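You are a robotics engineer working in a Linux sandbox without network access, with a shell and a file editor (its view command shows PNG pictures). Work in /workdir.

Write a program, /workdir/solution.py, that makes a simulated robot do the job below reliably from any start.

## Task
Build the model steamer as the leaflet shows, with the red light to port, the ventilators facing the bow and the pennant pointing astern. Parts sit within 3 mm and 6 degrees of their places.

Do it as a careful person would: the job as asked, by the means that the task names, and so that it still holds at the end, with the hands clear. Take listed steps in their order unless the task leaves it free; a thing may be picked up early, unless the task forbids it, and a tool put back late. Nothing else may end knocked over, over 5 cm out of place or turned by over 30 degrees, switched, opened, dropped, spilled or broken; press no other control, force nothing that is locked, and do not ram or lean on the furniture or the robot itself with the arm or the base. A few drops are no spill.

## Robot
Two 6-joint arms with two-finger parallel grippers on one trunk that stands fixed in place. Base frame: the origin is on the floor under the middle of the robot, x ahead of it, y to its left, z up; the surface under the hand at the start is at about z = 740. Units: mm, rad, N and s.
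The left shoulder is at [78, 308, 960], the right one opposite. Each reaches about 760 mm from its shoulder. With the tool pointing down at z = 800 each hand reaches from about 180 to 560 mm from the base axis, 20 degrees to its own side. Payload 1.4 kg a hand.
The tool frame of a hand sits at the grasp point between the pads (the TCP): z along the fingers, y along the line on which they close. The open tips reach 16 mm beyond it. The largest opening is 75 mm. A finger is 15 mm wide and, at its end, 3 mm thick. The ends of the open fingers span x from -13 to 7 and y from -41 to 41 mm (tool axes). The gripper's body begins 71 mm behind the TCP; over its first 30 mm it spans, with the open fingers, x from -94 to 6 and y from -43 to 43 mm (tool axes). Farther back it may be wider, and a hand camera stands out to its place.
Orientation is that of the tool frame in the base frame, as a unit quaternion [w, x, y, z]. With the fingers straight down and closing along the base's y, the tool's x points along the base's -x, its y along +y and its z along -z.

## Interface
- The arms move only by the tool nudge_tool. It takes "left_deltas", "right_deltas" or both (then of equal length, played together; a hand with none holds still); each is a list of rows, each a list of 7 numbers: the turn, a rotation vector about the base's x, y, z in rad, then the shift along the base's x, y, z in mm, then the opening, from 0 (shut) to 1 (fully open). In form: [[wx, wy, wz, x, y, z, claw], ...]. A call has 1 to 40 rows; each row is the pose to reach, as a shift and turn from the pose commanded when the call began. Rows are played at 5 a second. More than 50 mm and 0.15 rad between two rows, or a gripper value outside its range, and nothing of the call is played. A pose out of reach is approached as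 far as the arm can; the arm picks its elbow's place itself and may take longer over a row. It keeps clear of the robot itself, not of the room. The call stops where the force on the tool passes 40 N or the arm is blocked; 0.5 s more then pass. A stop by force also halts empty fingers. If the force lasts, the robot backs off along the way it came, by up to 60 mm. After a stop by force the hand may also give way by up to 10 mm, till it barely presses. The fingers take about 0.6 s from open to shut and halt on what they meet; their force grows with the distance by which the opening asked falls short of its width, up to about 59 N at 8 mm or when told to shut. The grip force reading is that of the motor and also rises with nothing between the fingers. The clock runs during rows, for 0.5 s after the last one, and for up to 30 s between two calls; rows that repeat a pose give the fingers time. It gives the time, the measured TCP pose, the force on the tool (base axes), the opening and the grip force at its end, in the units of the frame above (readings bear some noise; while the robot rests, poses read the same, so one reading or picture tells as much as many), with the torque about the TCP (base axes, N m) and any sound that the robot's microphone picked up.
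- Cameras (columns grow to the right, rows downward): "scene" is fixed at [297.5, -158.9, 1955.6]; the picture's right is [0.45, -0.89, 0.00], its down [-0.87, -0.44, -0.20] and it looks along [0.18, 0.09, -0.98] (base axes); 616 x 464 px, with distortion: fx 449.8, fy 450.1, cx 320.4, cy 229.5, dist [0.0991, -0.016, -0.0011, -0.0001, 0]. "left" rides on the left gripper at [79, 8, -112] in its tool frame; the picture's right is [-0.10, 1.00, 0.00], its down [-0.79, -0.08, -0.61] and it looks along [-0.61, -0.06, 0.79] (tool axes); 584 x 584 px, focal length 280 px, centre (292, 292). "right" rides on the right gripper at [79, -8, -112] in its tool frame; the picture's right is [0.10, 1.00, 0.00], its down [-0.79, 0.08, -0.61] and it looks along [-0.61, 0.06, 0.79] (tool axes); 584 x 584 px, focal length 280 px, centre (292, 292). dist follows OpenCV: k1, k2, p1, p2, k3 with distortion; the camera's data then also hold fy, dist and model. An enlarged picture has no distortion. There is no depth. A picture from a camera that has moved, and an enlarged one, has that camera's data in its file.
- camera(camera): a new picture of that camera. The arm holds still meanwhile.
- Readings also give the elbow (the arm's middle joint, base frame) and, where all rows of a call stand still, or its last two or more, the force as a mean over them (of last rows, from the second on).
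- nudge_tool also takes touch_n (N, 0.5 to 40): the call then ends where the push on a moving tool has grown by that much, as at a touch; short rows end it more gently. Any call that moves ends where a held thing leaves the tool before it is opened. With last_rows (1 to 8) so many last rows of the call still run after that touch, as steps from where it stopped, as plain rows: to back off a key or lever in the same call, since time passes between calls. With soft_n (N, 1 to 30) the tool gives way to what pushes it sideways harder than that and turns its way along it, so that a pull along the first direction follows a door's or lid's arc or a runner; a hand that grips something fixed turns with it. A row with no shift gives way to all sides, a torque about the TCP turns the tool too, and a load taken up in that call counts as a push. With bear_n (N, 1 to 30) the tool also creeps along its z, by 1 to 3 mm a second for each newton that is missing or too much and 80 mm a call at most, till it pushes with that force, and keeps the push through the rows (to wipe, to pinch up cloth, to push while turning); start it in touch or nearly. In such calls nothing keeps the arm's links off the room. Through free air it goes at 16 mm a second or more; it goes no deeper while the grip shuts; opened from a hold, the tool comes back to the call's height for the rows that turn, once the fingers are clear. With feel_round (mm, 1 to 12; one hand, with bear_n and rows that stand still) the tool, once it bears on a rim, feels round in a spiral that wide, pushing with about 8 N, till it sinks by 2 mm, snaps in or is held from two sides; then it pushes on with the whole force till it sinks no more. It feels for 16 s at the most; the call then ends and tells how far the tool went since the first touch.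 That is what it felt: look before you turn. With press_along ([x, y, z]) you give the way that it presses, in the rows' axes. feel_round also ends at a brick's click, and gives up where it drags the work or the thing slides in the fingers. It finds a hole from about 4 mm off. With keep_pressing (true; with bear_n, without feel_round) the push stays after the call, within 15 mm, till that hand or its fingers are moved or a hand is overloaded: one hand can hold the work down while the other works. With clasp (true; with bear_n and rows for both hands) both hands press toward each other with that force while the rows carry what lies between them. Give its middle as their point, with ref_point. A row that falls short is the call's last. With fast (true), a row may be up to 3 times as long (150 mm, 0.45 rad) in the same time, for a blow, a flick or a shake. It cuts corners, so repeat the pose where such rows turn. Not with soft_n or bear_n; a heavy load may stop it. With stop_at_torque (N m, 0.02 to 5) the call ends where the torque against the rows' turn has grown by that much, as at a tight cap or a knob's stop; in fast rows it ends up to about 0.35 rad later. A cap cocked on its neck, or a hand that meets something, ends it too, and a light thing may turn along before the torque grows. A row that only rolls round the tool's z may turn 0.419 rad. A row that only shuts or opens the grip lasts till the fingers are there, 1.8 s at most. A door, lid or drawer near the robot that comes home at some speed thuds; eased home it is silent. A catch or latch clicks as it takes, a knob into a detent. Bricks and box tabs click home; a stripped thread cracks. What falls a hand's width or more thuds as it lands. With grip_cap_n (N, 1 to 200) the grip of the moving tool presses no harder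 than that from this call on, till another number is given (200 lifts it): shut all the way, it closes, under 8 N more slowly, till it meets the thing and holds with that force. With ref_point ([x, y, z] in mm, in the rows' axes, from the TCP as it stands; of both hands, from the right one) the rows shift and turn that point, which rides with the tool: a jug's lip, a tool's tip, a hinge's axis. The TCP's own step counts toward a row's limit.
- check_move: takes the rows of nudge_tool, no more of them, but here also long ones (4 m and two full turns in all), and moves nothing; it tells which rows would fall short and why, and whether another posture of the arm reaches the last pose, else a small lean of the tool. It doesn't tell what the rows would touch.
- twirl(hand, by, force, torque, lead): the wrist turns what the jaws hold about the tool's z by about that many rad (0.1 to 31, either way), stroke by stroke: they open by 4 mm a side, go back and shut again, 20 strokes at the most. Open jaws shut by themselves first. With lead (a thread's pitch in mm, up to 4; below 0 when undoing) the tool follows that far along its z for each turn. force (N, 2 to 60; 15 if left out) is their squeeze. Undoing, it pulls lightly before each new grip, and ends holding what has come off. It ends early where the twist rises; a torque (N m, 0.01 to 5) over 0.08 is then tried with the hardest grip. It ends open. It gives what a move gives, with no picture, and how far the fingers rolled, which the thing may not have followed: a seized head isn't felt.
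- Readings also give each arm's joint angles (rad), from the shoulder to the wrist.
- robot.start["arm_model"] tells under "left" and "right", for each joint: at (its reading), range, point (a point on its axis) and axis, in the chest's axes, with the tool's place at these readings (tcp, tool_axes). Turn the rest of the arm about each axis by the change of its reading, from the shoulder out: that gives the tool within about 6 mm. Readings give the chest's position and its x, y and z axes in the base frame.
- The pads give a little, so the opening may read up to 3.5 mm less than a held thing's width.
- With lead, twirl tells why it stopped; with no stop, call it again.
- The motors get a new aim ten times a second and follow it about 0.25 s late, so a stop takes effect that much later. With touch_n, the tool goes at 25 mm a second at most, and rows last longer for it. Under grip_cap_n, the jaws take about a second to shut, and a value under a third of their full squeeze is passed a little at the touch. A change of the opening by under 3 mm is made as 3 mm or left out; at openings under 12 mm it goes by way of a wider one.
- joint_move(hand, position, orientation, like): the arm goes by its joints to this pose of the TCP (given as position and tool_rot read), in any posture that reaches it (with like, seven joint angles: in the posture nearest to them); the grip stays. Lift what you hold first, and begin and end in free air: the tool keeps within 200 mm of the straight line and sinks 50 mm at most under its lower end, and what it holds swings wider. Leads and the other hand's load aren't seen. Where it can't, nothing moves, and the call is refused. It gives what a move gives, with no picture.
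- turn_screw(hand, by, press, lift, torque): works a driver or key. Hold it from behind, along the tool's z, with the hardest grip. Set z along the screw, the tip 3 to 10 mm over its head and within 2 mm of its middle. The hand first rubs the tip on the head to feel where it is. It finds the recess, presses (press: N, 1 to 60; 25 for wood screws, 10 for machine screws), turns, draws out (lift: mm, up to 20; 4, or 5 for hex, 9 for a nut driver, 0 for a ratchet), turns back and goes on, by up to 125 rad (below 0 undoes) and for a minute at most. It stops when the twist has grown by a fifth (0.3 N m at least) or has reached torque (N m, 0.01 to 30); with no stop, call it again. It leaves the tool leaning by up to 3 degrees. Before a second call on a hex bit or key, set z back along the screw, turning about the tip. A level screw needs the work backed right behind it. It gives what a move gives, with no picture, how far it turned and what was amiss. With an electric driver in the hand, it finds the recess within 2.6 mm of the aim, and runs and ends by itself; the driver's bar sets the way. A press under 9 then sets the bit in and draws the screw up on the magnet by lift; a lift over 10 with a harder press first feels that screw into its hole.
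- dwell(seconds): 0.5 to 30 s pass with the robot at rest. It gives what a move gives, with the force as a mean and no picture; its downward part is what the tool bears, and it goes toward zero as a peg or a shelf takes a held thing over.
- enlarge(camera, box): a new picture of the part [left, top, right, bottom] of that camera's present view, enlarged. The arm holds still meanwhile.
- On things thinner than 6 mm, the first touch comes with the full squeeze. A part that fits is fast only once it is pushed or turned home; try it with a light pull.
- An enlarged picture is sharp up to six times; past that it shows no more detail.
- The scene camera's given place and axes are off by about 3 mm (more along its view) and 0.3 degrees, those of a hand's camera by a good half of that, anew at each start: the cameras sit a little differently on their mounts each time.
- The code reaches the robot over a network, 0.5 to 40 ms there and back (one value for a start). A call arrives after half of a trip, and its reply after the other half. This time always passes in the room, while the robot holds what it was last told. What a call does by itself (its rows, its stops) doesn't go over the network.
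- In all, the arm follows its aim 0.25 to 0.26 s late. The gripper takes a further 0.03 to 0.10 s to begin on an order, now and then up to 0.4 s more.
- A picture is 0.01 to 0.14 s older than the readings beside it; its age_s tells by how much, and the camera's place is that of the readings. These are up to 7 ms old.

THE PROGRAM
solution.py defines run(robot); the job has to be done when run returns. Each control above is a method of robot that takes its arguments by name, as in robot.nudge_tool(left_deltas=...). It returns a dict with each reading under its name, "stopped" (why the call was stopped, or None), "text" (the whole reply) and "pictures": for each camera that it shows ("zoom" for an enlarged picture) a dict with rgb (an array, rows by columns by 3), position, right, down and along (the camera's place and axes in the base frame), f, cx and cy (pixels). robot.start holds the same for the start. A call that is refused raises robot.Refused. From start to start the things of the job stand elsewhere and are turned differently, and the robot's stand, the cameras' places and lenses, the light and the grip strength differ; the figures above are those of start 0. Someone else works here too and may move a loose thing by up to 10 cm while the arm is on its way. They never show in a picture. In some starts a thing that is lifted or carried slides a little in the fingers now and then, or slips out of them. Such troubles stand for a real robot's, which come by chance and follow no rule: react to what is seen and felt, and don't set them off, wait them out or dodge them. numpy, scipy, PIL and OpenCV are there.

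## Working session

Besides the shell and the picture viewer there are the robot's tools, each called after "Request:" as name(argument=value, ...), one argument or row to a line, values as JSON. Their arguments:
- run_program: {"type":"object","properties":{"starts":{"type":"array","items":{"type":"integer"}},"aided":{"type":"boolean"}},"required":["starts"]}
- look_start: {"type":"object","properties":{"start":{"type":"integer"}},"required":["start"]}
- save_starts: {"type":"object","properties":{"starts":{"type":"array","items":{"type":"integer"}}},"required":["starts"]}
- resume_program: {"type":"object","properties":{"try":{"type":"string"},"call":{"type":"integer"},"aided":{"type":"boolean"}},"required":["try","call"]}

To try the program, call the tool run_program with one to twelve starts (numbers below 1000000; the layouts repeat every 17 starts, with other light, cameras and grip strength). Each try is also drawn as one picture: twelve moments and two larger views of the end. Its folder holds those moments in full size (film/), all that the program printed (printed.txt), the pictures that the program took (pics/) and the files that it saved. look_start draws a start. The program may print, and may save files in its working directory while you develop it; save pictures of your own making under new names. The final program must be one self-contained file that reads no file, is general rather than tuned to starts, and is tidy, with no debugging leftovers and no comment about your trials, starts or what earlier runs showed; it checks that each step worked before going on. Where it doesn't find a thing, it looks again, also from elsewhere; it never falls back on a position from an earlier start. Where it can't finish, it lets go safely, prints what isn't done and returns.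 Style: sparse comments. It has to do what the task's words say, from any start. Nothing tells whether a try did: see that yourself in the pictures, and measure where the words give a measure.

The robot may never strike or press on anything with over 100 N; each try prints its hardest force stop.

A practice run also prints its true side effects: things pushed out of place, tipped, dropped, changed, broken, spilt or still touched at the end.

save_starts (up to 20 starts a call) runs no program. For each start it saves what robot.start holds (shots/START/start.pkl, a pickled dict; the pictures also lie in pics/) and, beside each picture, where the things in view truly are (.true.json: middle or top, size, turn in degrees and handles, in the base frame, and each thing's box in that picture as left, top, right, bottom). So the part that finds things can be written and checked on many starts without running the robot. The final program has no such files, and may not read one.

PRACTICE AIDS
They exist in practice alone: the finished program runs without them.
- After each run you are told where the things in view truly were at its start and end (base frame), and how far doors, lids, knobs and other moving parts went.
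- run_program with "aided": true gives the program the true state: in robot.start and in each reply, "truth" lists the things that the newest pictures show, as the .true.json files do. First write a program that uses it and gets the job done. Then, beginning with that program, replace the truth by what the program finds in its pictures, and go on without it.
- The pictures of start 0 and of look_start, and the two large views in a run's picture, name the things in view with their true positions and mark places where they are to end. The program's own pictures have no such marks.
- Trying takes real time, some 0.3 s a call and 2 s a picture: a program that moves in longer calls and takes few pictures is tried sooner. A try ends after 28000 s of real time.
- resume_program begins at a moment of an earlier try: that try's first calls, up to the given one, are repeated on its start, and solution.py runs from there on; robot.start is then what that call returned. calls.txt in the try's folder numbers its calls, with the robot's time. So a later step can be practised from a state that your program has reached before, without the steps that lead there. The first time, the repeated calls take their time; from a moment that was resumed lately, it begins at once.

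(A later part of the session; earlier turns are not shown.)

```bash
cd /workdir && cat src/j_plan.py src/k_act.py
```

```text
# ---------------------------------------------------------------- choosing the hand, the grasp and where to change grasp

BACK = 45.0
HOVER = 22.0


class Station:
    """A pose in which a part can stay, how far it slides into it, and the cost of each arm and grasp there."""

    def __init__(self, T, lead=0.0, toll=0.0, step=None):
        self.T, self.lead, self.toll, self.step = T, lead, toll, step
        self.drop = 0.0 if step is None else np.clip(lead - 5, 0, 8)
        self.after = self
        self.exact, self.cost, self.turn, self.free = False, None, None, None


class Stop:
    """The part's pose at one end of a move, and how wide the hand opens there."""

    def __init__(self, part, station, grasps, arm, g):
        self.station, self.turn, self.free = station, part.kind.same[station.turn[arm, g]], station.free[arm, g]
        self.T, self.cost = station.T @ self.turn, station.cost[arm, g]
        self.opening = np.clip(grasps.width[g] + np.clip(self.free + 1.5, 4, 18), 13, OPEN)


class Move:
    def __init__(self, site, part, grasps, arm, g, start, goal, cost):
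        self.part, self.arm, self.grasp, self.width, self.cost = part, site.arms[arm], grasps.T[g], grasps.width[g], cost
        self.start, self.goal = (Stop(part, station, grasps, arm, g) for station in (start, goal))


def reach_cost(site, arm, Ts, station):
    """How awkward these tool poses are, with the ways to them along the fingers and from above."""
    spare = leeway(arm.solve(Ts))
    ok = spare > 1.5
    near = Ts[ok]
    back, raised = near @ pose((0, 0, -BACK)), arm.solve(pose((0, 0, station.lead + HOVER / 2)) @ near)
    least = np.min([spare[ok], leeway(arm.solve(back)) + 1, leeway(raised) + 1], 0)
    camera = near[:, 2, :3] @ arm.mount[:3, 3]
    from_trunk = site.hand.from_trunk(back)
    cost = np.full(spare.shape, np.inf)
    cost[ok] = np.where((least > 1.5) & (from_trunk > 0), 1 + near[:, 2, 2], np.inf)
    wishes = ((12, least, 6), (80, camera, 60), (30, from_trunk, 25), (66, np.nan_to_num(raised[:, 2]) / DEG, 10 if station.lead > 5 else 24))
    cost[ok] += sum((np.maximum(0, wanted - have) / unit) ** 2 for wanted, have, unit in wishes)
    return cost


def rate(site, part, station, grasps, room=None):
    """Fills in a station's costs; without the room, only the table or the mat counts as an obstacle."""
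    Ts = (station.T @ part.kind.same)[:, None] @ grasps.T
    floor = MAT_TOP - MAT_THICK if room else min(MAT_TOP, apply(station.T, part.shape.points)[:, 2].min())
    widths, free = np.ceil(grasps.width / 2) * 2, np.zeros(Ts.shape[:2])
    for width in np.unique(widths):
        some = Ts[:, widths == width]
        free[:, widths == width] = 3 * ((some[..., 2, :3] @ site.hand.corners(width + 2).T).min(-1) + some[..., 2, 3] + station.drop - floor)
    costs = np.full((2, *free.shape), np.inf)
    for arm, cost in zip(site.arms, costs):
        cost[free > 1] = reach_cost(site, arm, Ts[free > 1], station)
    for width in np.unique(widths) if room else ():
        for back in (0, 15, BACK):
            wanted = np.isfinite(costs.min(0)) & (widths == width) & (free > 0.4)
            some = pose((0, 0, station.drop)) @ Ts[wanted] @ pose((0, 0, -back))
            free[wanted] = np.minimum(free[wanted], 0.1 * back + room.clearance(some, site.hand.points(width + 2), 3))
    costs += np.where(free > 0.4, (np.maximum(0, 12 - free) / 3.5) ** 2 + 4 * (free < 1), np.inf)
    for arm, cost in zip(site.arms, costs) if room else ():
        cost[np.isfinite(cost)] += np.where(room.above(arm.limb(arm.solve(Ts[np.isfinite(cost)]))) > 0, 0, np.inf)
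    station.cost, station.turn, station.exact = costs.min(1), costs.argmin(1), room is not None
    station.free = free[station.turn, np.arange(len(widths))]


def free_spots(site, kind, room, T, raised):
    """Stations where the part can lie as in the pose T, on the table or raised on the ship: the roomiest, well apart."""
    X, Y = (np.mgrid[-190:191:5.0, -30:1:5.0] if raised else np.mgrid[-480:481:15.0, -270:10:15.0]).reshape(2, -1)
    middle = apply(T, kind.mass_centre) * (1, 1, 0)
    places = apply(site.ship, np.c_[X, Y, 0 * X]) * (1, 1, 0)
    points = thinned(apply(T, kind.rim) * (1, 1, 0), kind.shape.radius / 6) - middle
    core = np.vstack([points * min(1.3, 0.3 + 14 / kind.shape.radius), box(-8, 8, -8, 8, 0, 0)])
    under = room.heights.ravel()[room.cells(places[:, None] + core)]
    places[:, 2] = under.max(1)
    places = places[(np.ptp(under, axis=1) < 0.5) & ((places[:, 2] > MAT_TOP + 1) == raised) & (places[:, 2] < MAT_TOP + 110)]
    if not len(places):
        return []
    spare = room.clearance(np.array([pose(place + UP) for place in places]), points, 100)
    others = norm(places[:, None] - [p.middle() for p in site.parts], axis=2)
    spare += (spare > 19) * np.minimum(np.sort(others, 1)[:, 1], 90) / 5
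    found = []
    for i in np.argsort(-spare):
        if spare[i] > 7 and len(found) < 12 and all(norm(places[i, :2] - other.T[:2, 3]) > 75 for other in found):
            found.append(Station(shifted(T, places[i] - middle), 0, ((38 - spare[i]) / 20) ** 2 + 4 * raised))
    return found


def sockets(site, part):
    """The pegs and holes that take a part, with their depths."""
    family = next((names for names in (RACK_HOLES, ('red light', 'green light')) if part.name in names), [part.name])
    found = [(site.seat(k), row[4], row[0]) for k, row in enumerate(LEAFLET) if row[0] in family and site.carrier(k)]
    found += [(site.ship @ pose(hole), 20, name) for name, hole in RACK_HOLES.items() if name in family]
    return [(T, lead, name) for T, lead, name in found if name != 'flagstaff' or part.name == name]


def stopovers(site, part, room, thorough):
    """Places where a part can be set down and taken again."""
    kind, found = part.kind, []
    turns = [pose(R=rz(a * DEG)) for a in range(0, 360, 30)]
    own = turns[:max(1, 12 // len(kind.same))]
    for T, lead, name in sockets(site, part) if kind.round or not kind.pegs_apart else []:
        if all(norm((T - other.T)[:2, 3]) > 8 for other in site.lying(part)):
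            found += [Station(T @ turn, lead, (name != part.name) + (T[2, 3] > MAT_TOP + 30)) for turn in own]
    for k, rest in enumerate(kind.rests):
        tipping, on_end = kind.tipping(rest), abs(rest[2, 2]) > 0.99
        if (tipping < 10 * DEG and (on_end or not kind.round)) or (k and part.T[2, 2] > 0.75 and not thorough):
            continue
        for T in [turn @ rest for turn in (own if on_end else turns)]:
            spots = free_spots(site, kind, room, T, False)
            spots += free_spots(site, kind, room, T, True) if thorough and not k else []
            for station in spots:
                station.toll += 3 * bool(k)
                rocks = thorough and tipping > 15 * DEG and (on_end or not kind.round) and station.T[2, 3] < MAT_TOP + 60
                found += [station, *(tipped(site, kind, station, tipping) if rocks else [])]
    return found


def tipped(site, kind, station, tipping):
    """Stations at which the part is let go on its edge, so that it rocks down onto its face."""
    found = []
    radials = [math.atan2(*(station.T[:3, 3] - arm.foot[:3, 3])[1::-1]) for arm in site.arms]
    ways = [a + b for a in radials for b in (0, math.pi)]
    if not kind.round:
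        side = min(station.T[:3, :2].T, key=lambda axis: abs(axis[2]))
        ways = [math.atan2(side[1], side[0]) + k * math.pi / 2 for k in range(4)]
    for way in ways:
        move = twist(np.r_[rz(way)[:, 1] * min(0.6 * tipping, 22 * DEG), 0, 0, 0], station.T[:3, 3])
        rise = apply(station.T, kind.shape.points)[:, 2].min() - apply(move @ station.T, kind.shape.points)[:, 2].min()
        found.append(Station(shifted(move @ station.T, UP * rise), 0, station.toll + 3))
        found[-1].after = station
    return found


def lead_of(site, part):
    """How far a part has to rise to come free."""
    rises = [T[2, 3] + lead - part.T[2, 3] for T, lead, _ in sockets(site, part) if norm((T - part.T)[:2, 3]) < 6]
    return max([0, *rises]) + 3


def cheapest(site, part, start, seat, stations, grasps, room, toll):
    """The first leg of the cheapest way from start to seat: where it ends, the arm and grasp, and the whole cost."""
    stations = [seat, *stations]
    after = [stations.index(station.after) for station in stations]
    tolls = np.array([toll + station.toll for station in stations])
    for _ in range(80):
        costs = np.array([station.cost for station in stations])
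        value = np.r_[0, np.full(len(stations) - 1, np.inf)]
        for _ in range(4):
            onward = costs + value[:, None, None] + grasps.cost
            value[1:] = ((costs + onward.min(0)).min((1, 2))[after] + tolls)[1:]
        chain, here = [], start
        while here is not seat and len(chain) < 5:
            total = here.cost + onward
            k, *index = np.unravel_index(total.argmin(), total.shape)
            chain.append((stations[k], index, total.min()))
            here = stations[k].after
        rough = {end for station, _, _ in chain for end in (station, station.after) if not end.exact}
        if np.isinf(chain[0][2]):
            break
        if not rough:
            return chain[0]
        for station in rough:
            rate(site, part, station, grasps, room)
    return None


def departure(site, part, room):
    """The grasps for a part and its present station; for a part in hand, that grasp is the only one there."""
    grasps, start = site.grasps(part), Station(part.T, lead_of(site, part))
    for k, arm in enumerate(site.arms):
        if arm.held is part:
            own = in_hand(arm)
            grasps = Grasps(own + list(zip(grasps.T, grasps.width, grasps.cost)))
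            size = (2, len(grasps.cost))
            start.cost, start.turn, start.free = np.full(size, np.inf), np.zeros(size, int), np.zeros(size)
            start.cost[k, :len(own)] = 0
            return grasps, start
    rate(site, part, start, grasps, room)
    return grasps, start


def in_hand(arm):
    """The present grasp, also as if the part could be set down a little askew."""
    G = inv(arm.grip)
    across = unit(G[:3, 1] * (1, 1, 0))
    most = 3 if arm.held.kind.pegs_apart else 6
    return [(pose(R=rotmat((a * across + b * np.cross(UP, across)) * DEG)) @ G, arm.width + 1, 0.15 * (a * a + b * b))
            for a in range(-most, most + 1, 3) for b in range(-most, most + 1, 3) if a * a + b * b < 1.3 * most ** 2]


def narrowed(grasps, stations):
    """The best grasps for each of these stations and a sample of the others; the stations keep only those."""
    rng = np.random.default_rng(0)
    keep = [rng.permutation(len(grasps.cost))[:150]]
    for row in (row for station in stations for row in station.cost + grasps.cost):
        good = np.argsort(row)[:np.isfinite(row).sum()]
        keep += [good[:15], rng.permutation(good[:400])[:45], rng.permutation(good)[:30]]
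    keep = np.unique(np.concatenate(keep))
    for station in stations:
        station.cost, station.turn, station.free = (a[:, keep] for a in (station.cost, station.turn, station.free))
    return grasps.only(keep)


def plan(site, part, step):
    """The first move on the cheapest way of a part to its seat."""
    room, seat = site.room(but=part, step=step), Station(site.seat(step), LEAFLET[step][4], step=step)
    grasps, start = departure(site, part, room)
    rate(site, part, seat, grasps, room)
    toll, least = 4 + 3 * site.stopovers[part.name], sum((s.cost + grasps.cost).min() for s in (start, seat))
    if np.isinf(least):
        return None
    best = cheapest(site, part, start, seat, [], grasps, room, toll)
    if best is None or best[2] > least + toll + 1:
        grasps = narrowed(grasps, [start, seat])
        for thorough in (False, True):
            stations = stopovers(site, part, room, thorough)
            for station in stations:
                rate(site, part, station, grasps)
            best = cheapest(site, part, start, seat, stations, grasps, room, toll) or best
            if best and best[2] < least + 2 * toll + 6:
                break
    return best and Move(site, part, grasps, *best[1], start, best[0], best[2])


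def plan_aside(site, part, away_from=None):
    """A move of a part to a free spot."""
    room = site.room(but=part)
    grasps, start = departure(site, part, room)
    grasps = narrowed(grasps, [start])
    stations = [station for station in stopovers(site, part, room, part.T[2, 2] < 0.75) if station.T[2, 3] < MAT_TOP + 70
                and (away_from is None or norm(station.T[:3, 3] - away_from) > 110 + part.shape.radius)]
    for station in stations:
        rate(site, part, station, grasps)
    for _ in range(60 if stations else 0):
        totals = np.array([start.cost + station.cost + grasps.cost + station.toll for station in stations])
        k, *index = np.unravel_index(totals.argmin(), totals.shape)
        if stations[k].exact and np.isfinite(totals.min()):
            return Move(site, part, grasps, *index, start, stations[k], totals.min())
        rate(site, part, stations[k], grasps, room)
    return None


def revised(site, move):
    """The move for the part as it really sits in the hand, down to the seat if there is room; None if it is too hard now."""
    part, old, k = move.part, move.goal.station, site.arms.index(move.arm)
    room, grasps, options = site.room(but=part, step=old.step), Grasps(in_hand(move.arm)), []
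    for drop in {0.0, old.drop}:
        station = Station(old.T, old.lead, old.toll, old.step)
        station.drop, station.after = drop, old.after
        rate(site, part, station, grasps, room)
        costs = station.cost[k] + grasps.cost
        options.append(Move(site, part, grasps, k, costs.argmin(), station, station, costs.min() + 0.8 * bool(drop)))
    best = min(options, key=lambda option: option.cost)
    best.goal.cost = move.goal.cost
    return best if best.cost < move.goal.cost + 7 else None


# ---------------------------------------------------------------- taking and setting a part


def look(site, arm, point, radius):
    pics = [arm.shoot(), arm.zoom(point, radius)]
    orient(site, arm, pics)
    return pics


def at_rest(kind, T, ground):
    """The nearest pose in which the part lies flat on the ground, if there is one."""
    ups = np.vstack([kind.same[:, :3, :3] @ rest[2, :3] for rest in kind.rests]) @ T[:3, :3].T
    up = ups[ups[:, 2].argmax()]
    turn = rotmat(unit(np.cross(up, UP)) * math.acos(min(1.0, up[2])))
    flat = laid(kind, (turn @ T[:3, :3])[None], apply(T, kind.shape.centre)[:2], ground)[0]
    return flat if up[2] > 0.9 and abs(apply(flat - T, kind.shape.centre)[2]) < 8 else None


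def stances(site, part, T, ground):
    """Ways in which a part near a pose can really stand: the pose, a pivot, the doubt about that, and how likely it is."""
    middle, flat = apply(T, part.shape.centre), at_rest(part.kind, T, ground)
    propped = np.ptp(ground.levels[2][ground.cells(apply(T, part.kind.rim))]) > 2
< truncated lines 287-293 >
...right, pivot, vague((1, 1, 6), (0.4, 0.4, 0.3)), 0.03))
            if part.name == 'flagstaff' != name:
                found += [(twist(np.r_[upright[:3, :3] @ rz(a * DEG)[:, 1] * 10 * DEG, 0, 0, 0], pivot) @ upright, pivot,
                           vague((4, 4, 6), (0.5, 0.5, 0.3)), 0.0) for a in range(0, 360, 60)]
    return found


def refit(site, arm, pics, part):
    """Finds a loose part afresh near where it was; if it is not there, it is struck off."""
    site.parts.remove(part)
    ground, view = site.room(surveyed=True), View(site, pics[1])
    middle, eye, blockers = part.middle(), view.pic.T[:3, 3], site.blockers(arm)
    view.cover([(p.shape, p.T) for p in site.lying() if norm(p.middle() - eye) < norm(middle - eye) and p.step is None])
    finds = [Find(site, [view], part.name, T) for T in [part.T, *guesses(site, [view], part.kind, middle, middle - eye, ground)]]
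    best = max(finds, key=lambda find: (find.sure, find.score))
    found = min(best.T @ part.kind.same, key=lambda T: norm(T[:3, :3] - part.T[:3, :3]))
    options = [(T, pivot, own, bonus + extra) for near, extra in [(part.T, 0.04)] + [(found, 0.0)] * bool(best.sure)
               for T, pivot, own, bonus in stances(site, part, near, ground)]
    fits = [sight(arm, pics, [(part.shape, T)], pivot, own, blockers, 2.5, **ONE_PART) for T, pivot, own, _ in options]
    most = max(1, *[fit.count for fit in fits])
    fit, (T, pivot, own, _) = max(zip(fits, options), key=lambda both: both[0].support * (both[0].count / most) ** 0.3 + both[1][3])
    mark('refit', name=part.name, sure=best.sure, fits=[(f.support, f.count, o[3]) for f, o in zip(fits, options)], support=fit.support)  #D
    if fit.support < (0.4 if best.sure else 0.55) or fit.count < 15:
        note('  refit', best.sure, round(fit.support, 2), fit.count)  #D
        site.mislaid.append(middle)
        site.failed[part.name].append(inv(part.T) @ arm.pose())
        raise Trouble(f'the {part.name} is not where it was')
    part.T = accept(arm, pics, fit, pivot, own) @ T
    site.parts.append(part)


def find_held(site, arm, pics):
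    """Measures how the held part sits in the fingers; it is taken to have slid only where the pictures clearly say so."""
    part, hand = arm.held, arm.pose()
    T, R, pivot = hand @ arm.grip, hand[:3, :3], apply(hand, (0, 0, 8))
    axes, blockers = np.kron(np.eye(2), R), site.blockers(None)
    down, pitch, roll = np.r_[0, 0, 0, unit(R[:, 1] * R[2, 1] - UP)], np.r_[R[:, 1], 0, 0, 0] * DEG, np.r_[R[:, 2], 0, 0, 0] * DEG
    spin = np.r_[T[:3, 2], np.cross(T[:3, 2], pivot - T[:3, 3])] * DEG * (not part.kind.round and not part.kind.pegs_apart)
    firm = axes @ arm.grip_doubt @ axes.T + vague(0.5, 0.25) + np.outer(spin, spin)
    slid = firm + vague((2, 5, 2), (1.5, 0.3, 1.5), R) + 9 * np.outer(down, down) + 100 * np.outer(spin, spin)
    astray = firm + vague((15, 25, 15), (7, 1, 7), R)
    turn = min(6, 3 / norm(apply(T, part.shape.points) - pivot, axis=1).max() / DEG)

    def fitted(doubt, odds, start, reach=2.0):
        fit = align(pics, [(part.shape, T)], pivot, np.linalg.inv(doubt), blockers, reach, start, **ONE_PART)
        x = motion(fit.move, pivot)
        fit.cost, fit.doubt = odds + x @ np.linalg.solve(doubt, x) / 2, np.linalg.solve(np.eye(6) + doubt @ fit.info, doubt)
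        fit.odds = odds  #D
        return fit
    starts = [*[k * down for k in (-3, 0, 3, 7)], *[k * turn * pitch for k in (-2, -1, 1, 2)], *[k * spin for k in (-14, 14) if spin.any()]]
    fits = [fitted(firm, 0, None), *[fitted(slid, 3, start) for start in starts]]
    if max(fit.support for fit in fits) < 0.55:
        starts = [a * pitch + k * down for a in (-45, -30, -18, -9, 0, 9, 18, 30, 45) for k in (-6, 0, 6, 12)]
        starts += [a * pitch + b * roll for a in (-15, 0, 15) for b in (-35, -18, 18, 35)]
        fits += [fitted(astray, 6, start, 3.0) for start in starts]
    most = max(60, *[fit.count for fit in fits[:9]])
    fit = max(fits, key=lambda fit: 30 * fit.support * min(1, fit.count / most) ** 0.5 - fit.cost)
    x = motion(fit.move, pivot)  #D
    mark('held', name=part.name, support=fit.support, count=fit.count, x=np.r_[R.T @ x[:3] / DEG, R.T @ x[3:]], odds=fit.odds, first=fits[0].support)  #D
    if fit.support < 0.33 and fit.count > 15:
        note('  held?', round(fit.support, 2), fit.count)  #D
        return False
    arm.grip, arm.grip_doubt, part.T = inv(hand) @ fit.move @ T, axes.T @ fit.doubt @ axes, fit.move @ T
    return True


def tolerance(turn, shift, R=np.eye(3)):
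    """Scales an error so that these degrees and mm along the axes R count as one."""
    return np.kron(np.eye(2), R.T) / np.r_[np.broadcast_to(turn, 3) * DEG, np.broadcast_to(shift, 3)][:, None]


def let_go(arm, opening):
    if arm.held:
        arm.held.T, arm.held = arm.pose() @ arm.grip, None
    arm.play([arm.aim], opening)
    arm.glide(arm.pose() @ pose((0, 0, -BACK)))


def pick(site, move):
    """Takes the part, unless a close look shows that it lies otherwise than planned."""
    arm, part = move.arm, move.part
    planned, rise = move.start.T @ move.grasp, move.start.station.lead
    site.travel(arm, arm.solve(planned @ pose((0, 0, -BACK))), site.room(), move.start.opening)
    refit(site, arm, look(site, arm, part.middle(), max(40, 1.15 * part.shape.radius)), part)
    truth(site, part, 'lying')  #D
    T = part.T @ move.start.turn @ move.grasp
    change, slack = gap(planned, T), np.clip(move.start.free / 2, 2.5, 6)
    if norm(change[:3]) > 1.5 * slack * DEG or norm(change[3:]) > slack or leeway(arm.solve(T)) < 0:
        note('  changed', change[:3] / DEG, change[3:])  #D
        return False
    spare = (move.start.opening - move.width) / 2
    for back, within in ((24, (3, min(spare / 2, 2.5), 6)), (0, (1.8, min(spare / 1.5, 2.5), 1.8))):
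        arm.glide(T @ pose((0, 0, -back)))
        arm.trim(np.eye(4), T @ pose((0, 0, -back)), tolerance(2.5, within, T[:3, :3]), 4)
    off = gap(np.eye(4), inv(T) @ arm.pose())
    if norm(off[3:]) > 5:
        site.failed[part.name].append(move.grasp)
        let_go(arm, None)
        raise Trouble(f'the fingers did not get round the {part.name}')
    leaning = abs(move.grasp[2, 1]) > 0.08 and abs(T[2, 1]) > 0.08
    cap = RNG.choice((8, 16, 30)) if leaning else 200  #D
    arm.play([arm.aim], 0, grip_cap_n=int(cap))
    mark('pick', name=part.name, off=np.r_[off[:3] / DEG, off[3:]], width=arm.width, expected=move.width, cap=cap, lean=T[2, 1])  #D
    if arm.width < max(2.5, 0.6 * move.width - 2) or arm.width > move.width + 5:
        site.failed[part.name].append(move.grasp)
        let_go(arm, move.start.opening)
        raise Trouble(f'the {part.name} is not between the fingers')
    off = gap(np.eye(4), inv(T) @ arm.pose()) * (0, 1, 0, 1, 0, 1)
    part.T = part.T @ move.start.turn
    arm.held, arm.grip = part, inv(move.grasp @ pose(off[3:], rotmat(off[:3])))
    arm.first_grip, before = arm.grip, arm.pose()
    arm.glide(shifted(before, UP * (rise + HOVER)))
    if not find_held(site, arm, [arm.shoot(), arm.zoom(apply(arm.pose() @ arm.grip, part.shape.centre), max(30, part.shape.radius))]):
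        site.failed[part.name].append(move.grasp)
        if rise < 5:
            arm.glide(before)
            let_go(arm, move.start.opening)
            raise Trouble(f'the {part.name} cannot be made out in the fingers')
    return True


def aim_at(site, arm, station, goal):
    """Looks at the held part and at what is to carry it; gives the part's goal as now seen."""
    part = arm.held
    foot = apply(arm.pose(), arm.grip[:3, 3])
    top = min(part.shape.high[2], 45)
    radius = max(38, norm(part.shape.high[:2]) + 12, (norm(foot - goal[:3, 3]) + top) / 2 + 8)
    pics = look(site, arm, (goal[:3, 3] + foot + top * UP) / 2, radius)
    if not find_held(site, arm, pics):
        raise Trouble(f'the {part.name} cannot be made out in the fingers')
    if not station.lead:
        return goal
    shape, T = site.carrier(station.step) if station.step is not None else (site.slipway, site.ship)
    own = vague(0.1, 0.2) if shape is site.slipway else vague((0.3, 0.3, 1), (0.5, 0.5, 0.25))
    fit = sight(arm, pics[1:], [(shape, T)], goal[:3, 3], own, [b for b in site.blockers(arm) if b[0] is not shape], 1.5)
    mark('carrier', name=part.name, support=fit.support, count=fit.count, x=motion(fit.move, goal[:3, 3]))  #D
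    return accept(arm, pics, fit, goal[:3, 3], own) @ goal if fit.support > 0.3 and fit.count > 20 else goal


class Search:
    """Where the seat may really lie, about the place where it was seen."""

    def __init__(self, ray):
        self.spots = np.mgrid[-6:6.1:0.5, -6:6.1:0.5].reshape(2, -1).T
        along = self.spots @ ray
        self.chance = (1 + (along / 2.4) ** 2 + ((self.spots ** 2).sum(1) - along ** 2) / 1.7 ** 2) ** -2.5
        self.catch = np.exp(-(norm(self.spots[:, None] - self.spots, axis=2) / 1.7) ** 2)

    def best(self):
        return np.r_[self.spots[(self.catch @ self.chance).argmax()], 0]

    def missed(self, spot):
        self.chance *= 1 - 0.8 * np.exp(-(norm(self.spots - spot, axis=1) / 1.4) ** 4)


def insert(site, move, planned):
    """Brings the held part onto its pegs or into its hole; where it rests on them, it lifts and tries beside."""
    arm, kind, station = move.arm, move.part.kind, move.goal.station
    lead, grip, goal, search = station.lead, arm.grip, planned, None
    spin = 20 if kind.round else 50 / kind.pegs_apart if kind.pegs_apart else 2

    def foot():
        return apply(arm.pose(), arm.grip[:3, 3])

    def height():
        return foot()[2] - goal[2, 3]
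    for attempt in range(10):
        if attempt % 3 == 0:
            arm.glide(shifted(goal, UP * (lead + 9)) @ inv(arm.grip))
            goal = aim_at(site, arm, station, planned)
            if norm(gap(grip, arm.grip)[:3]) > 6 * DEG or norm((arm.grip - grip)[:3, 3]) > 6:
                arm.glide(shifted(arm.pose(), UP * HOVER))
                return False
        search = search or Search(unit((goal - arm.camera())[:2, 3]))
        if height() < lead + 3:
            arm.follow([arm.lowered(height() - lead - 8)], 4.0)
        slope = arm.jacobian(foot())[3:, 1]
        slope /= slope[2]
        within = tolerance((2.5, 2.5, spin), (0.75, 0.75, 4))
        within[3:5, 5] = -slope[:2] / 0.75
        n, aside, force, stir = site.robot.n, search.best(), RNG.choice((1.5, 2.5)), RNG.choice((0, 0.8, 1.6))  #D
        arm.trim(arm.grip, shifted(goal, UP * (lead - 1) + slope * 9 + aside), within, 6)
        landing = (foot() - goal[:3, 3] - slope * (height() - lead + 1))[:2]
        e0, n = gap(goal, arm.pose() @ arm.grip), site.robot.n - n  #D
        truth(site, move.part, 'hover', arm)  #D
        arm.press(arm.lowered(height() - lead + 7), foot(), force, stir)
        e1 = gap(goal, arm.pose() @ arm.grip)  #D
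        mark('peck', name=move.part.name, step=station.step, attempt=attempt, lead=lead, aside=aside, landing=landing, e0=e0, e1=e1, force=force, stir=stir, trims=n, q=arm.q, goal=goal)  #D
        note(f'  peck {attempt} n{n} F{force} s{stir} lead {lead} land', landing.round(1), 'rot', (e0[:3] / DEG).round(1), f'h {e0[5]:.0f} ->', e1[3:].round(1))  #D
        if height() < lead - 2.5 and norm((foot() - goal[:3, 3])[:2]) < 5:
            for _ in range(2):
                q = arm.solve(pose(foot() + UP * max(station.drop - 1 - height(), -20), goal[:3, :3]) @ inv(arm.grip))
                if height() > station.drop + 3 and leeway(q) > -4:
                    arm.press(q, foot(), 1.5, 0.8)
            e3 = gap(goal, arm.pose() @ arm.grip)  #D
            goal = aim_at(site, arm, station, planned)
            note(f'  in drop {station.drop} h {e3[5]:.1f} seen', (gap(goal, arm.pose() @ arm.grip) / (DEG, DEG, DEG, 1, 1, 1)).round(1))  #D
            if height() < lead - 2.5 and norm((foot() - goal[:3, 3])[:2]) < 3:
                return True
            arm.glide(shifted(arm.pose(), UP * (lead + 9 - height())))
        search.missed(landing)
    arm.glide(shifted(goal, UP * (lead + HOVER)) @ inv(arm.grip))
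    site.failed[move.part.name].append(inv(arm.grip))
    move.part.refused = True
    raise Trouble(f'the {move.part.name} does not go home')


def seated(site, arm, pics, part, step):
    """Measures a part on its seat; tells whether it is home and turned the right way."""
    seat = site.seat(step)
    T = min(seat @ part.kind.same, key=lambda T: norm(T[:3, :3] - part.T[:3, :3]))
    own = vague((1.5, 1.5, 1.5 if part.kind.pegs_apart else 8), (0.6, 0.6, 3))
    blockers, lead = site.blockers(arm, [part]), LEAFLET[step][4]
    starts = [np.zeros(6), *[np.r_[0, 0, 0, UP * h] for h in (3, min(6, lead), min(12, lead))]]
    starts += [np.r_[UP * a * DEG, 0, 0, 0] for a in (-30, -12, 12, 30) if len(part.kind.same) == 1 and not part.kind.pegs_apart]
    fits = [sight(arm, pics[1:], [(part.shape, T)], T[:3, 3], own, blockers, 1.5, start) for start in starts]
    fit = max(fits, key=lambda fit: fit.support * fit.count ** 0.25 * (1.06 if fit is fits[0] else 1))
    doubt = arm.doubt(T[:3, 3])
    off = own @ np.linalg.solve(doubt + own, motion(fit.move, T[:3, 3]))
    home = fit.support > 0.3 and fit.count > 15 and off[5] < 1.8 and norm(off[:2]) < 6 * DEG and (part.kind.round or abs(off[2]) < 4 * DEG)
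    note(f'  seated {part.name} {home} sup {fit.support:.2f} n {fit.count}', (off / (DEG, DEG, DEG, 1, 1, 1)).round(1))  #D
    part.T, part.step = (T, step) if home else (twist(off, T[:3, 3]) @ T if fit.support > 0.3 else part.T, None)
    return home


def place(site, move):
    """Carries the held part to the move's goal and leaves it there, unless it has slid and needs a new plan."""
    arm, part, station = move.arm, move.part, move.goal.station
    planned, grip = move.goal.T @ move.grasp @ arm.grip, arm.grip
    site.travel(arm, arm.solve(shifted(planned, UP * (station.lead + HOVER)) @ inv(arm.grip)), site.room())
    goal = aim_at(site, arm, station, planned)
    if norm(gap(grip, arm.grip)[:3]) > 3 * DEG or norm((arm.grip - grip)[:3, 3]) > 3:
        note('  slid', gap(grip, arm.grip) / (DEG, DEG, DEG, 1, 1, 1))  #D
        return False
    if station.lead:
        if not insert(site, move, planned):
            return False
    else:
        arm.glide(shifted(goal, UP * 5) @ inv(arm.grip))
        arm.trim(arm.grip, shifted(goal, UP * 5), tolerance((2, 2, 5), (3, 3, 2.5)), 4)
        arm.follow([arm.lowered(gap(goal, arm.pose() @ arm.grip)[5] + 2.5)], 2.5)
    let_go(arm, move.goal.opening)
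    part.refused = False
    if station.step is None:
        site.stopovers[part.name] += 1
        part.T = pose(station.after.T[:3, 3] + (part.T - goal)[:3, 3] * (1, 1, 0) * (not station.lead), (station.after.T @ move.goal.turn)[:3, :3])
    else:
        part.T = move.goal.T
        pics = look(site, arm, part.middle(), max(38, 1.1 * part.shape.radius))
        seated(site, arm, pics, part, station.step)
        truth(site, part, 'placed')  #D
    return True
```

```bash
cd /workdir && cat src/l_job.py src/h_find.py src/zdev.py
```

```text
# ---------------------------------------------------------------- the job


def scene_views(site):
    """Views of the fixed camera with both arms out of the way; the first call also finds the ship."""
    for arm in site.arms:
        site.park(arm)
    whole = Picture(site.robot.camera(camera='scene')['pictures']['scene'])
    if site.ship is None:
        ship, camera, support = find_ship(site, [whole])
        note('ship', ship[:3, 3], round(yaw_of(ship) / DEG, 1), round(support, 2))  #D
        if support < 0.2:
            raise Trouble('the hull is not in sight')
        site.ship, site.scene = ship, camera @ inv(whole.T)
    whole.T, pics = site.scene @ whole.T, []
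    for X in (-380, -20, 340):
        uv = whole.project(apply(site.ship, box(X - 200, X + 200, -300, 200, 0, 30)))[0]
        half = np.minimum(0.44 * (np.ptp(uv, axis=0) / whole.size).max(), 0.5) * whole.size
        centre = np.clip((uv.min(0) + uv.max(0)) / 2, half, whole.size - half)
        reply = site.robot.enlarge(camera='scene', box=[int(v) for v in (*(centre - half), *(centre + half))])
        pics.append(Picture(reply['pictures']['zoom']))
    fit = align(pics, [(shape, T) for shape, T in site.fixtures()], site.ship[:3, 3], spread(1, 8), [(site.belly, site.ship, 0.0)], 6)
    site.scene = inv(fit.move) @ site.scene if fit.support > 0.3 else site.scene
    for pic in pics:
        pic.T = site.scene @ pic.T
    return [View(site, pic) for pic in pics]


def hand_views(site, arm, place, distance, tilt, turn=0):
    """Views of a hand's camera over a place in the ship's axes."""
    room = site.room()
    try:
        goal = site.viewpoint(arm, apply(site.ship, place), distance, room, tilt, turn)
    except Trouble:
        return []
    site.travel(arm, goal, room, OPEN)
    pics = [arm.shoot(), *[arm.enlarge(np.array([u, 0.25]) * arm.size, arm.size / 4) for u in (0.27, 0.73)]]
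    if not arm.fingers_found:
        arm.fingers_found = find_fingers(site, arm, [pics[0], arm.zoom(arm.pose()[:3, 3], 52)])
        for pic in pics:
            arm.mount_picture(pic)
    orient(site, arm, pics)
    return [View(site, pic) for pic in pics]


def missing(site):
    names = [row[0] for row in LEAFLET]
    for part in site.parts:
        names.remove(part.name)
    return names


def survey(site, again):
    """Looks over the whole table and finds the loose parts anew."""
    views = scene_views(site)
    spots = [((-110, -170, 0), 380, 0, 0), ((-380, -190, 0), 380, 0, 0), ((-370, 60, 0), 380, 15, 0), ((-60, 0, 85), 300, 45, 25)]
    if again % 2:
        spots = [((-60, -210, 0), 300, 15, -30), ((-270, -220, 0), 300, 10, 30), ((-460, -150, 0), 300, 10, -30),
                 ((-330, 90, 0), 320, 30, -30), ((-480, 70, 0), 320, 25, 20), ((-110, 30, 85), 300, 20, 0)]
    for arm in site.arms:
        for (X, Y, Z), distance, tilt, turn in spots:
            views += hand_views(site, arm, (X * arm.side, Y, Z), distance, tilt, turn * arm.side)
        site.park(arm)
    if again:
        site.parts = [part for part in site.parts if part.step is not None]
    site.mislaid = []
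    discover(site, views, missing(site))
    site.surveyed = True
    note('survey: missing', missing(site)); survey_truth(site)  #D


def look_around(site, place):
    """Looks for missing parts near a place, from two sides."""
    X, Y, Z = apply(inv(site.ship), place)
    arm, views = site.arms[0 if place[1] > 0 else 1], []
    site.park(site.other(arm))
    for distance, tilt, turn in ((330, 10, 0), (280, 30, 35 * arm.side), (280, 30, -35 * arm.side)):
        views += hand_views(site, arm, (X, Y, min(max(Z - 20, 0), 85)), distance, tilt, turn)
        if not discover(site, views, missing(site)):
            break
    note('look_around: missing', missing(site))  #D


def search(site, name):
    """Looks for a part where things went missing, then everywhere."""
    if site.mislaid:
        look_around(site, site.mislaid.pop())
    elif site.surveys < 8:
        site.surveys += 1
        survey(site, site.surveys)
    else:
        raise Trouble(f'the {name} is not to be found')


def steady(site):
    """After a trouble: notes a part that has left the fingers, and draws an empty hand back."""
    for arm in site.arms:
        if arm.held:
            arm.read(site.robot.dwell(seconds=1.0))
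            if arm.width < 2.5:
                site.parts.remove(arm.held)
                site.mislaid.append(apply(arm.pose() @ arm.grip, arm.held.shape.centre))
                arm.held = None


def next_move(site, step):
    """The cheapest first move of a step, or one that clears the way for it."""
    parts = [arm.held for arm in site.arms if arm.held]
    if parts:
        part = parts[0]
        wanted = part.name == LEAFLET[step][0] and not part.refused
        return wanted and plan(site, part, step) or plan_aside(site, part)
    parts = [part for part in site.parts if part.name == LEAFLET[step][0] and part.step is None]
    moves = [move for move in (plan(site, part, step) for part in parts) if move]
    if moves:
        return min(moves, key=lambda move: move.cost)
    for part in parts:
        others = [p for p in site.parts if p.step is None and p is not part]
        for other in sorted(others, key=lambda p: norm(p.middle() - part.middle()) - p.shape.radius)[:3]:
            move = norm(other.middle() - part.middle()) < other.shape.radius + 110 and plan_aside(site, other, part.middle())
            if move:
                return move
    return next(filter(None, (plan_aside(site, part, part.middle()) for part in parts)), None)


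def do_step(site, step):
    """Tries until the step's part is seen on its seat."""
    name, move = LEAFLET[step][0], None
    site.stopovers[name] = 0
    for _ in range(12):
        if any(part.step == step for part in site.parts):
            return True
        try:
            holder = next((arm for arm in site.arms if arm.held), None)
            if not holder and not any(part.name == name and part.step is None for part in site.parts):
                search(site, name)
                continue
            move = holder and move and not move.part.refused and revised(site, move)
            if holder and not move:
                site.failed[holder.held.name].append(inv(holder.first_grip))
            move = move or next_move(site, step)
            if move is None:
                note('NO PLAN', name)  #D
                return False
            note('STEP', step, 'n', site.robot.n, 'hold' if holder else 'pick', describe(site, move))  #D
            site.park(site.other(move.arm))
            place(site, move) if holder else pick(site, move)
        except (Trouble, site.robot.Refused) as trouble:
            note('TROUBLE', site.robot.n, trouble)  #D
            steady(site)
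    return False


def run(robot):
    site = Site(robot)
    survey(site, 0)
    for step in range(len(LEAFLET)):
        if site.carrier(step):
            do_step(site, step)
    for arm in site.arms:
        site.park(arm)
    undone = [row[0] for step, row in enumerate(LEAFLET) if all(part.step != step for part in site.parts)]
    print('Not in place: ' + ', '.join(undone) if undone else 'The steamer is built.')


# ---------------------------------------------------------------- finding the ship and the parts


def level(T, z):
    return pose((*T[:2, 3], z), rz(yaw_of(T)))


def find_ship(site, pics):
    """The ship's pose from the green board in pictures of the scene camera, and that camera's true pose."""
    x, y = np.mgrid[100:1100:3.0, -800:800:3.0]
    green = np.zeros(x.shape, np.uint8)
    for pic in pics:
        uv = pic.project(np.dstack([x, y, np.full_like(x, MAT_TOP)]))[0]
        r, g, b = (pic.sample(uv) * pic.inside(uv)[..., None]).transpose(2, 0, 1)
        green |= cv2.morphologyEx(((g > 1.17 * r + 2) & (g > 1.03 * b)).astype(np.uint8), cv2.MORPH_OPEN, np.ones((4, 4)))
    size = (round((MAT[1] - MAT[0]) / 3), round((MAT[3] - MAT[2]) / 3))
    guesses = []
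    for angle in range(0, 180, 2):
        turn = cv2.getRotationMatrix2D((x.shape[1] / 2, x.shape[0] / 2), angle, 1) + [[0, 0, 50], [0, 0, 150]]
        turned = cv2.warpAffine(green.astype(np.float32), turn, (x.shape[1] + 100, x.shape[0] + 300))
        score = sum(cv2.boxFilter(turned, -1, (size[0] + k, size[1] + k), normalize=False) for k in (-6, -3, 0))
        _, most, _, at = cv2.minMaxLoc(score)
        column, row = cv2.invertAffineTransform(turn) @ (*at, 1)
        guesses.append((most, pose((100 + 3 * row, -800 + 3 * column, MAT_TOP), rz((90 - angle) * DEG))))
    middle = max(guesses, key=lambda guess: guess[0])[1]
    fits = []
    for turn, shift in itertools.product((0, math.pi), (0, -15, 15)):
        T = middle @ pose(R=rz(turn)) @ pose((shift, -(MAT[2] + MAT[3]) / 2, 0))
        fit = align(pics, [(site.slipway, T)], T[:3, 3], spread((0.3, 0.3, 3), (15, 15, 5)), [(site.belly, T, 0.0)], 20)
        fits.append((fit.support, fit.move @ T))
    support, seen = max(fits, key=lambda fit: fit[0])
    ship = level(seen, MAT_TOP)
    return ship, ship @ inv(seen) @ pics[0].T, support


def view_centre(site, pic):
    """The point of the ship or the table that the middle of a picture shows."""
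    ray, eye = unit(pic.rays(pic.size * (0.5, 0.35))), pic.T[:3, 3]
    return eye + ray * np.clip((eye[2] - MAT_TOP - 40) / max(-ray[2], 0.1), 100, 500)


def sight(arm, pics, bodies, pivot, own, blockers, reach=3.0, start=None, **care):
    """Fits bodies, themselves doubtful by own, to an arm's pictures."""
    return align(pics, bodies, pivot, np.linalg.inv(arm.doubt(pivot) + own), blockers, reach, start, **care)


def accept(arm, pics, fit, pivot, own):
    """Shares out a fitted motion between the arm's belief and the bodies; gives the bodies' share."""
    doubt, before = arm.doubt(pivot), arm.camera()
    share = doubt @ np.linalg.solve(doubt + own, motion(fit.move, pivot))
    arm.learn(inv(twist(share, pivot)) @ before, pivot, np.linalg.solve(np.eye(6) + fit.info @ own, fit.info))
    for pic in pics:
        arm.mount_picture(pic)
    return arm.camera() @ inv(before) @ fit.move


def vague(turn, shift, R=np.eye(3)):
    return np.linalg.inv(spread(turn, shift, R))


def hunt(arm, pic, bodies, pivot, own, blockers):
    """Fits bodies to a picture from many beginnings."""
    doubt, wrist, rng = arm.doubt(pivot), apply(arm.pose(), -WRIST_TO_TCP), np.random.default_rng(0)

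    def best_of(starts, *others):
        fits = [sight(arm, [pic], bodies, pivot, own, blockers, 14 * norm(pivot - pic.T[:3, 3]) / pic.f, x) for x in starts]
        return max([*fits, *others], key=lambda fit: fit.support * fit.count ** 0.25)
    turns = best_turns(pic, bodies, wrist, blockers, min(12, 2.5 * math.sqrt(np.trace(doubt[:3, :3])) / DEG))
    fit = best_of([None, *[motion(twist(np.r_[w, 0, 0, 0], wrist), pivot) for w in turns]])
    for tries in range(10):
        if fit.support < 0.62 or not tries:
            scatter = np.linalg.solve(np.eye(6) + doubt @ fit.info / 1500, doubt)
            fit = best_of(rng.multivariate_normal(motion(fit.move, pivot), (scatter + scatter.T) / 2, 4), fit)
    return fit


def orient(site, arm, pics):
    """Tells the arm where it is from the ship in its pictures, the widest first."""
    pivot, own = view_centre(site, pics[0]), vague(0.05, 0.15)
    bodies, blockers = site.fixtures(), site.blockers(arm, fixtures=False)
    pixel = norm(pivot - pics[0].T[:3, 3]) / pics[0].f

    def fitted(lost):
        fit = (hunt(arm, pics[0], bodies, pivot, own, blockers) if lost
               else sight(arm, pics[:1], bodies, pivot, own, blockers, 12 * pixel))
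        fit = sight(arm, pics, bodies, pivot, own, blockers, 3 * pixel, motion(fit.move, pivot))
        x = motion(fit.move, pivot)
        return fit, x @ np.linalg.solve(arm.doubt(pivot) + own, x)
    fit, surprise = fitted(np.trace(arm.doubt(pivot)[:3, :3]) > (1.2 * DEG) ** 2)
    if fit.count > 40 and (fit.support < 0.52 or surprise > 40):
        kept = arm.cov
        arm.cov = kept + np.diag(np.r_[arm.DOUBT[:15] ** 2 / 6, np.zeros(15)])
        again = fitted(True)
        note('  lost?', round(fit.support, 2), round(surprise), round(again[0].support, 2))  #D
        if again[0].support > max(0.55, fit.support + (0.06 if surprise < 40 else -0.02)):
            fit, surprise = again
        else:
            arm.cov = kept
    good = fit.count > 40 and fit.support > (0.35 if surprise < 25 else 0.55)
    mark('orient', support=fit.support, count=fit.count, surprise=surprise, good=good)  #D
    note('  orient', round(fit.support, 2), fit.count, round(surprise), good) if surprise > 25 or not good and fit.count > 40 else 0  #D
    if good:
        accept(arm, pics, fit, pivot, own)
    return good


def find_fingers(site, arm, pics):
    """Tells the arm how its camera sits, from the open fingers in its pictures."""
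    T = arm.pose()
    bodies = [(blade, T @ pose((-0.9, side * (arm.width / 2 + 0.2), -0.6))) for blade, side in zip(site.hand.blades, (1, -1))]
    prior = np.linalg.inv(arm.doubt(T[:3, 3], False))
    for pic in pics:
        pic.hand = []
    fit = align(pics[:1], bodies, T[:3, 3], prior, reach=4.5)
    fit = align(pics, bodies, T[:3, 3], prior, reach=1.2, start=motion(fit.move, T[:3, 3]))
    if fit.support > 0.3:
        info = np.linalg.solve(np.eye(6) + fit.info @ vague(0.4, 0.3), fit.info)
        arm.learn(inv(fit.move) @ pics[0].T, T[:3, 3], info, False)
    for pic in pics:
        arm.mount_picture(pic)
    note('fingers', arm.hand, round(fit.support, 2), arm.error[arm.MOUNT][3:])  #D
    return fit.support > 0.3
import pickle, time, traceback
np.set_printoptions(suppress=True, precision=2, linewidth=200)
LOG = []; SITE = []; RNG = np.random.default_rng(); CAP = 1100
_NOTES = open('notes.txt', 'w')
def note(*a):
    print(*a, file=_NOTES, flush=True)
def watch(site): SITE.append(site)
def snapshot():
    if not SITE: return None
    s = SITE[0]
    return dict(ship=s.ship, scene=s.scene, surveyed=s.surveyed, parts=[(p.name, p.T.copy(), p.step) for p in s.parts],
                arms=[dict(error=a.error.copy(), cov=a.cov.copy(), q=a.q.copy(), lost=a.lost, width=a.width, mount=a.mount, grip=a.grip, first_grip=a.first_grip,
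                           held=s.parts.index(a.held) if a.held in s.parts else None) for a in s.arms])
class Logged:
    def __init__(s, robot):
        s._r = robot; s.start = robot.start; s.truth = {}; s.t = 0; s.n = 0; s.npic = 0; s.Refused = robot.Refused; s.all = []
        s.see(robot.start)
    def see(s, r):
        if 'truth' in r:
            s.truth = r['truth']
            if s.n < 60: s.all += [t for t in r['truth'] if not any(o['name'] == t['name'] and math.dist(o['centre'], t['centre']) < 8 for o in s.all)]
        s.t = r.get('t', s.t)
    def __getattr__(s, name):
        def call(**kw):
            snap = snapshot() if name in ('camera', 'enlarge') else None
            r = getattr(s._r, name)(**kw)
            s.see(r); s.n += 1
            if r.get('pictures'): s.npic += 1
            LOG.append(dict(call=name, kw=kw, n=s.n, snap=snap, pics=list(r.get('pictures') or {}), r={k: v for k, v in r.items() if k not in ('pictures', 'text')}))
            if r.get('stopped'): note('   STOP', s.n, name, r['stopped'])
            if s.n > CAP: raise SystemError('too many calls')
            return r
        return call
def mark(tag, **kw):
    LOG.append(dict(call='mark', tag=tag, pics=[], at=SITE[0].robot.n, **kw))
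NAMES={'long saloon':'saloon','brass binnacle':'binnacle','red side light':'red light','green side light':'green light','cowl ventilator':'ventilator','lookout barrel':'lamp'}
def true_ship(site):
    fm=[t for t in site.robot.all if t['name']=='foremast']
    return pose((fm[0]['centre'][0]+240,fm[0]['centre'][1]+230,750),rz(-math.pi/2)) if fm else None
def truth(site, part, tag, arm=None, pool=None):
    ts=[t for t in (pool or site.robot.truth or []) if NAMES.get(t['name'],t['name'])==part.name]
    S=true_ship(site)
    if not ts or S is None: return
    T=inv(site.ship)@(arm.pose()@arm.grip if arm else part.T);mid=apply(T,part.shape.centre)
    t=min(ts,key=lambda t:norm(apply(inv(S),t['centre'])-mid));c=apply(inv(S),t['centre'])
    dy=0 if part.kind.round or t['tilt']>20 else wrap((t['yaw']*DEG+math.pi/2+math.pi*(part.name=='flagstaff')-yaw_of(T))*len(part.kind.same))/len(part.kind.same)/DEG
    mark('truth',name=part.name,what=tag,d=c-mid,dy=dy,tilt=t['tilt'])
    if norm(c-mid)>(4 if tag=='survey' else 2.5) or abs(dy)>(8 if tag=='survey' else 3) or abs(t['tilt']-tilt_of(T)/DEG)>(8 if tag=='survey' else 3):
        note(f'   truth-belief {tag} {part.name}',(c-mid).round(1),f"dyaw {dy:.0f} tilt {t['tilt']}/{tilt_of(T)/DEG:.0f} at",c.round())
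def survey_truth(site):
    if site.robot.n<70:
        for p in site.parts: truth(site,p,'survey',pool=site.robot.all)
def describe(site,m):
    G=m.grasp;a=m.arm;T0=m.start.T@G;T1=m.goal.T@G
    return f"{m.part.name} {a.hand[0]} w{m.width:.0f} t{180-tilt_of(T0)/DEG:.0f}>{180-tilt_of(T1)/DEG:.0f} ln{math.asin(T1[2,1])/DEG:.0f} e{a.solve(T0)[2]/DEG:.0f}/{a.solve(T1)[2]/DEG:.0f} fr{m.start.free:.0f}/{m.goal.free:.0f} c{m.cost:.0f}"+('' if m.goal.station.step is not None else f' ->{apply(inv(site.ship),m.goal.T[:3,3]).round()}t{tilt_of(m.goal.T)/DEG:.0f}')
_run = run
def run(robot):
    robot = Logged(robot); t0 = time.process_time()
    try:
        (globals().get('main') or _run)(robot)
    except Exception:
        print(traceback.format_exc()[-700:]); note(traceback.format_exc())
    print('calls', robot.n, 'pics', robot.npic, 't', robot.t, 'cpu', round(time.process_time() - t0), 'MB', __import__('resource').getrusage(0).ru_maxrss // 1024)
    pickle.dump(LOG, open('log.pkl', 'wb'))
```

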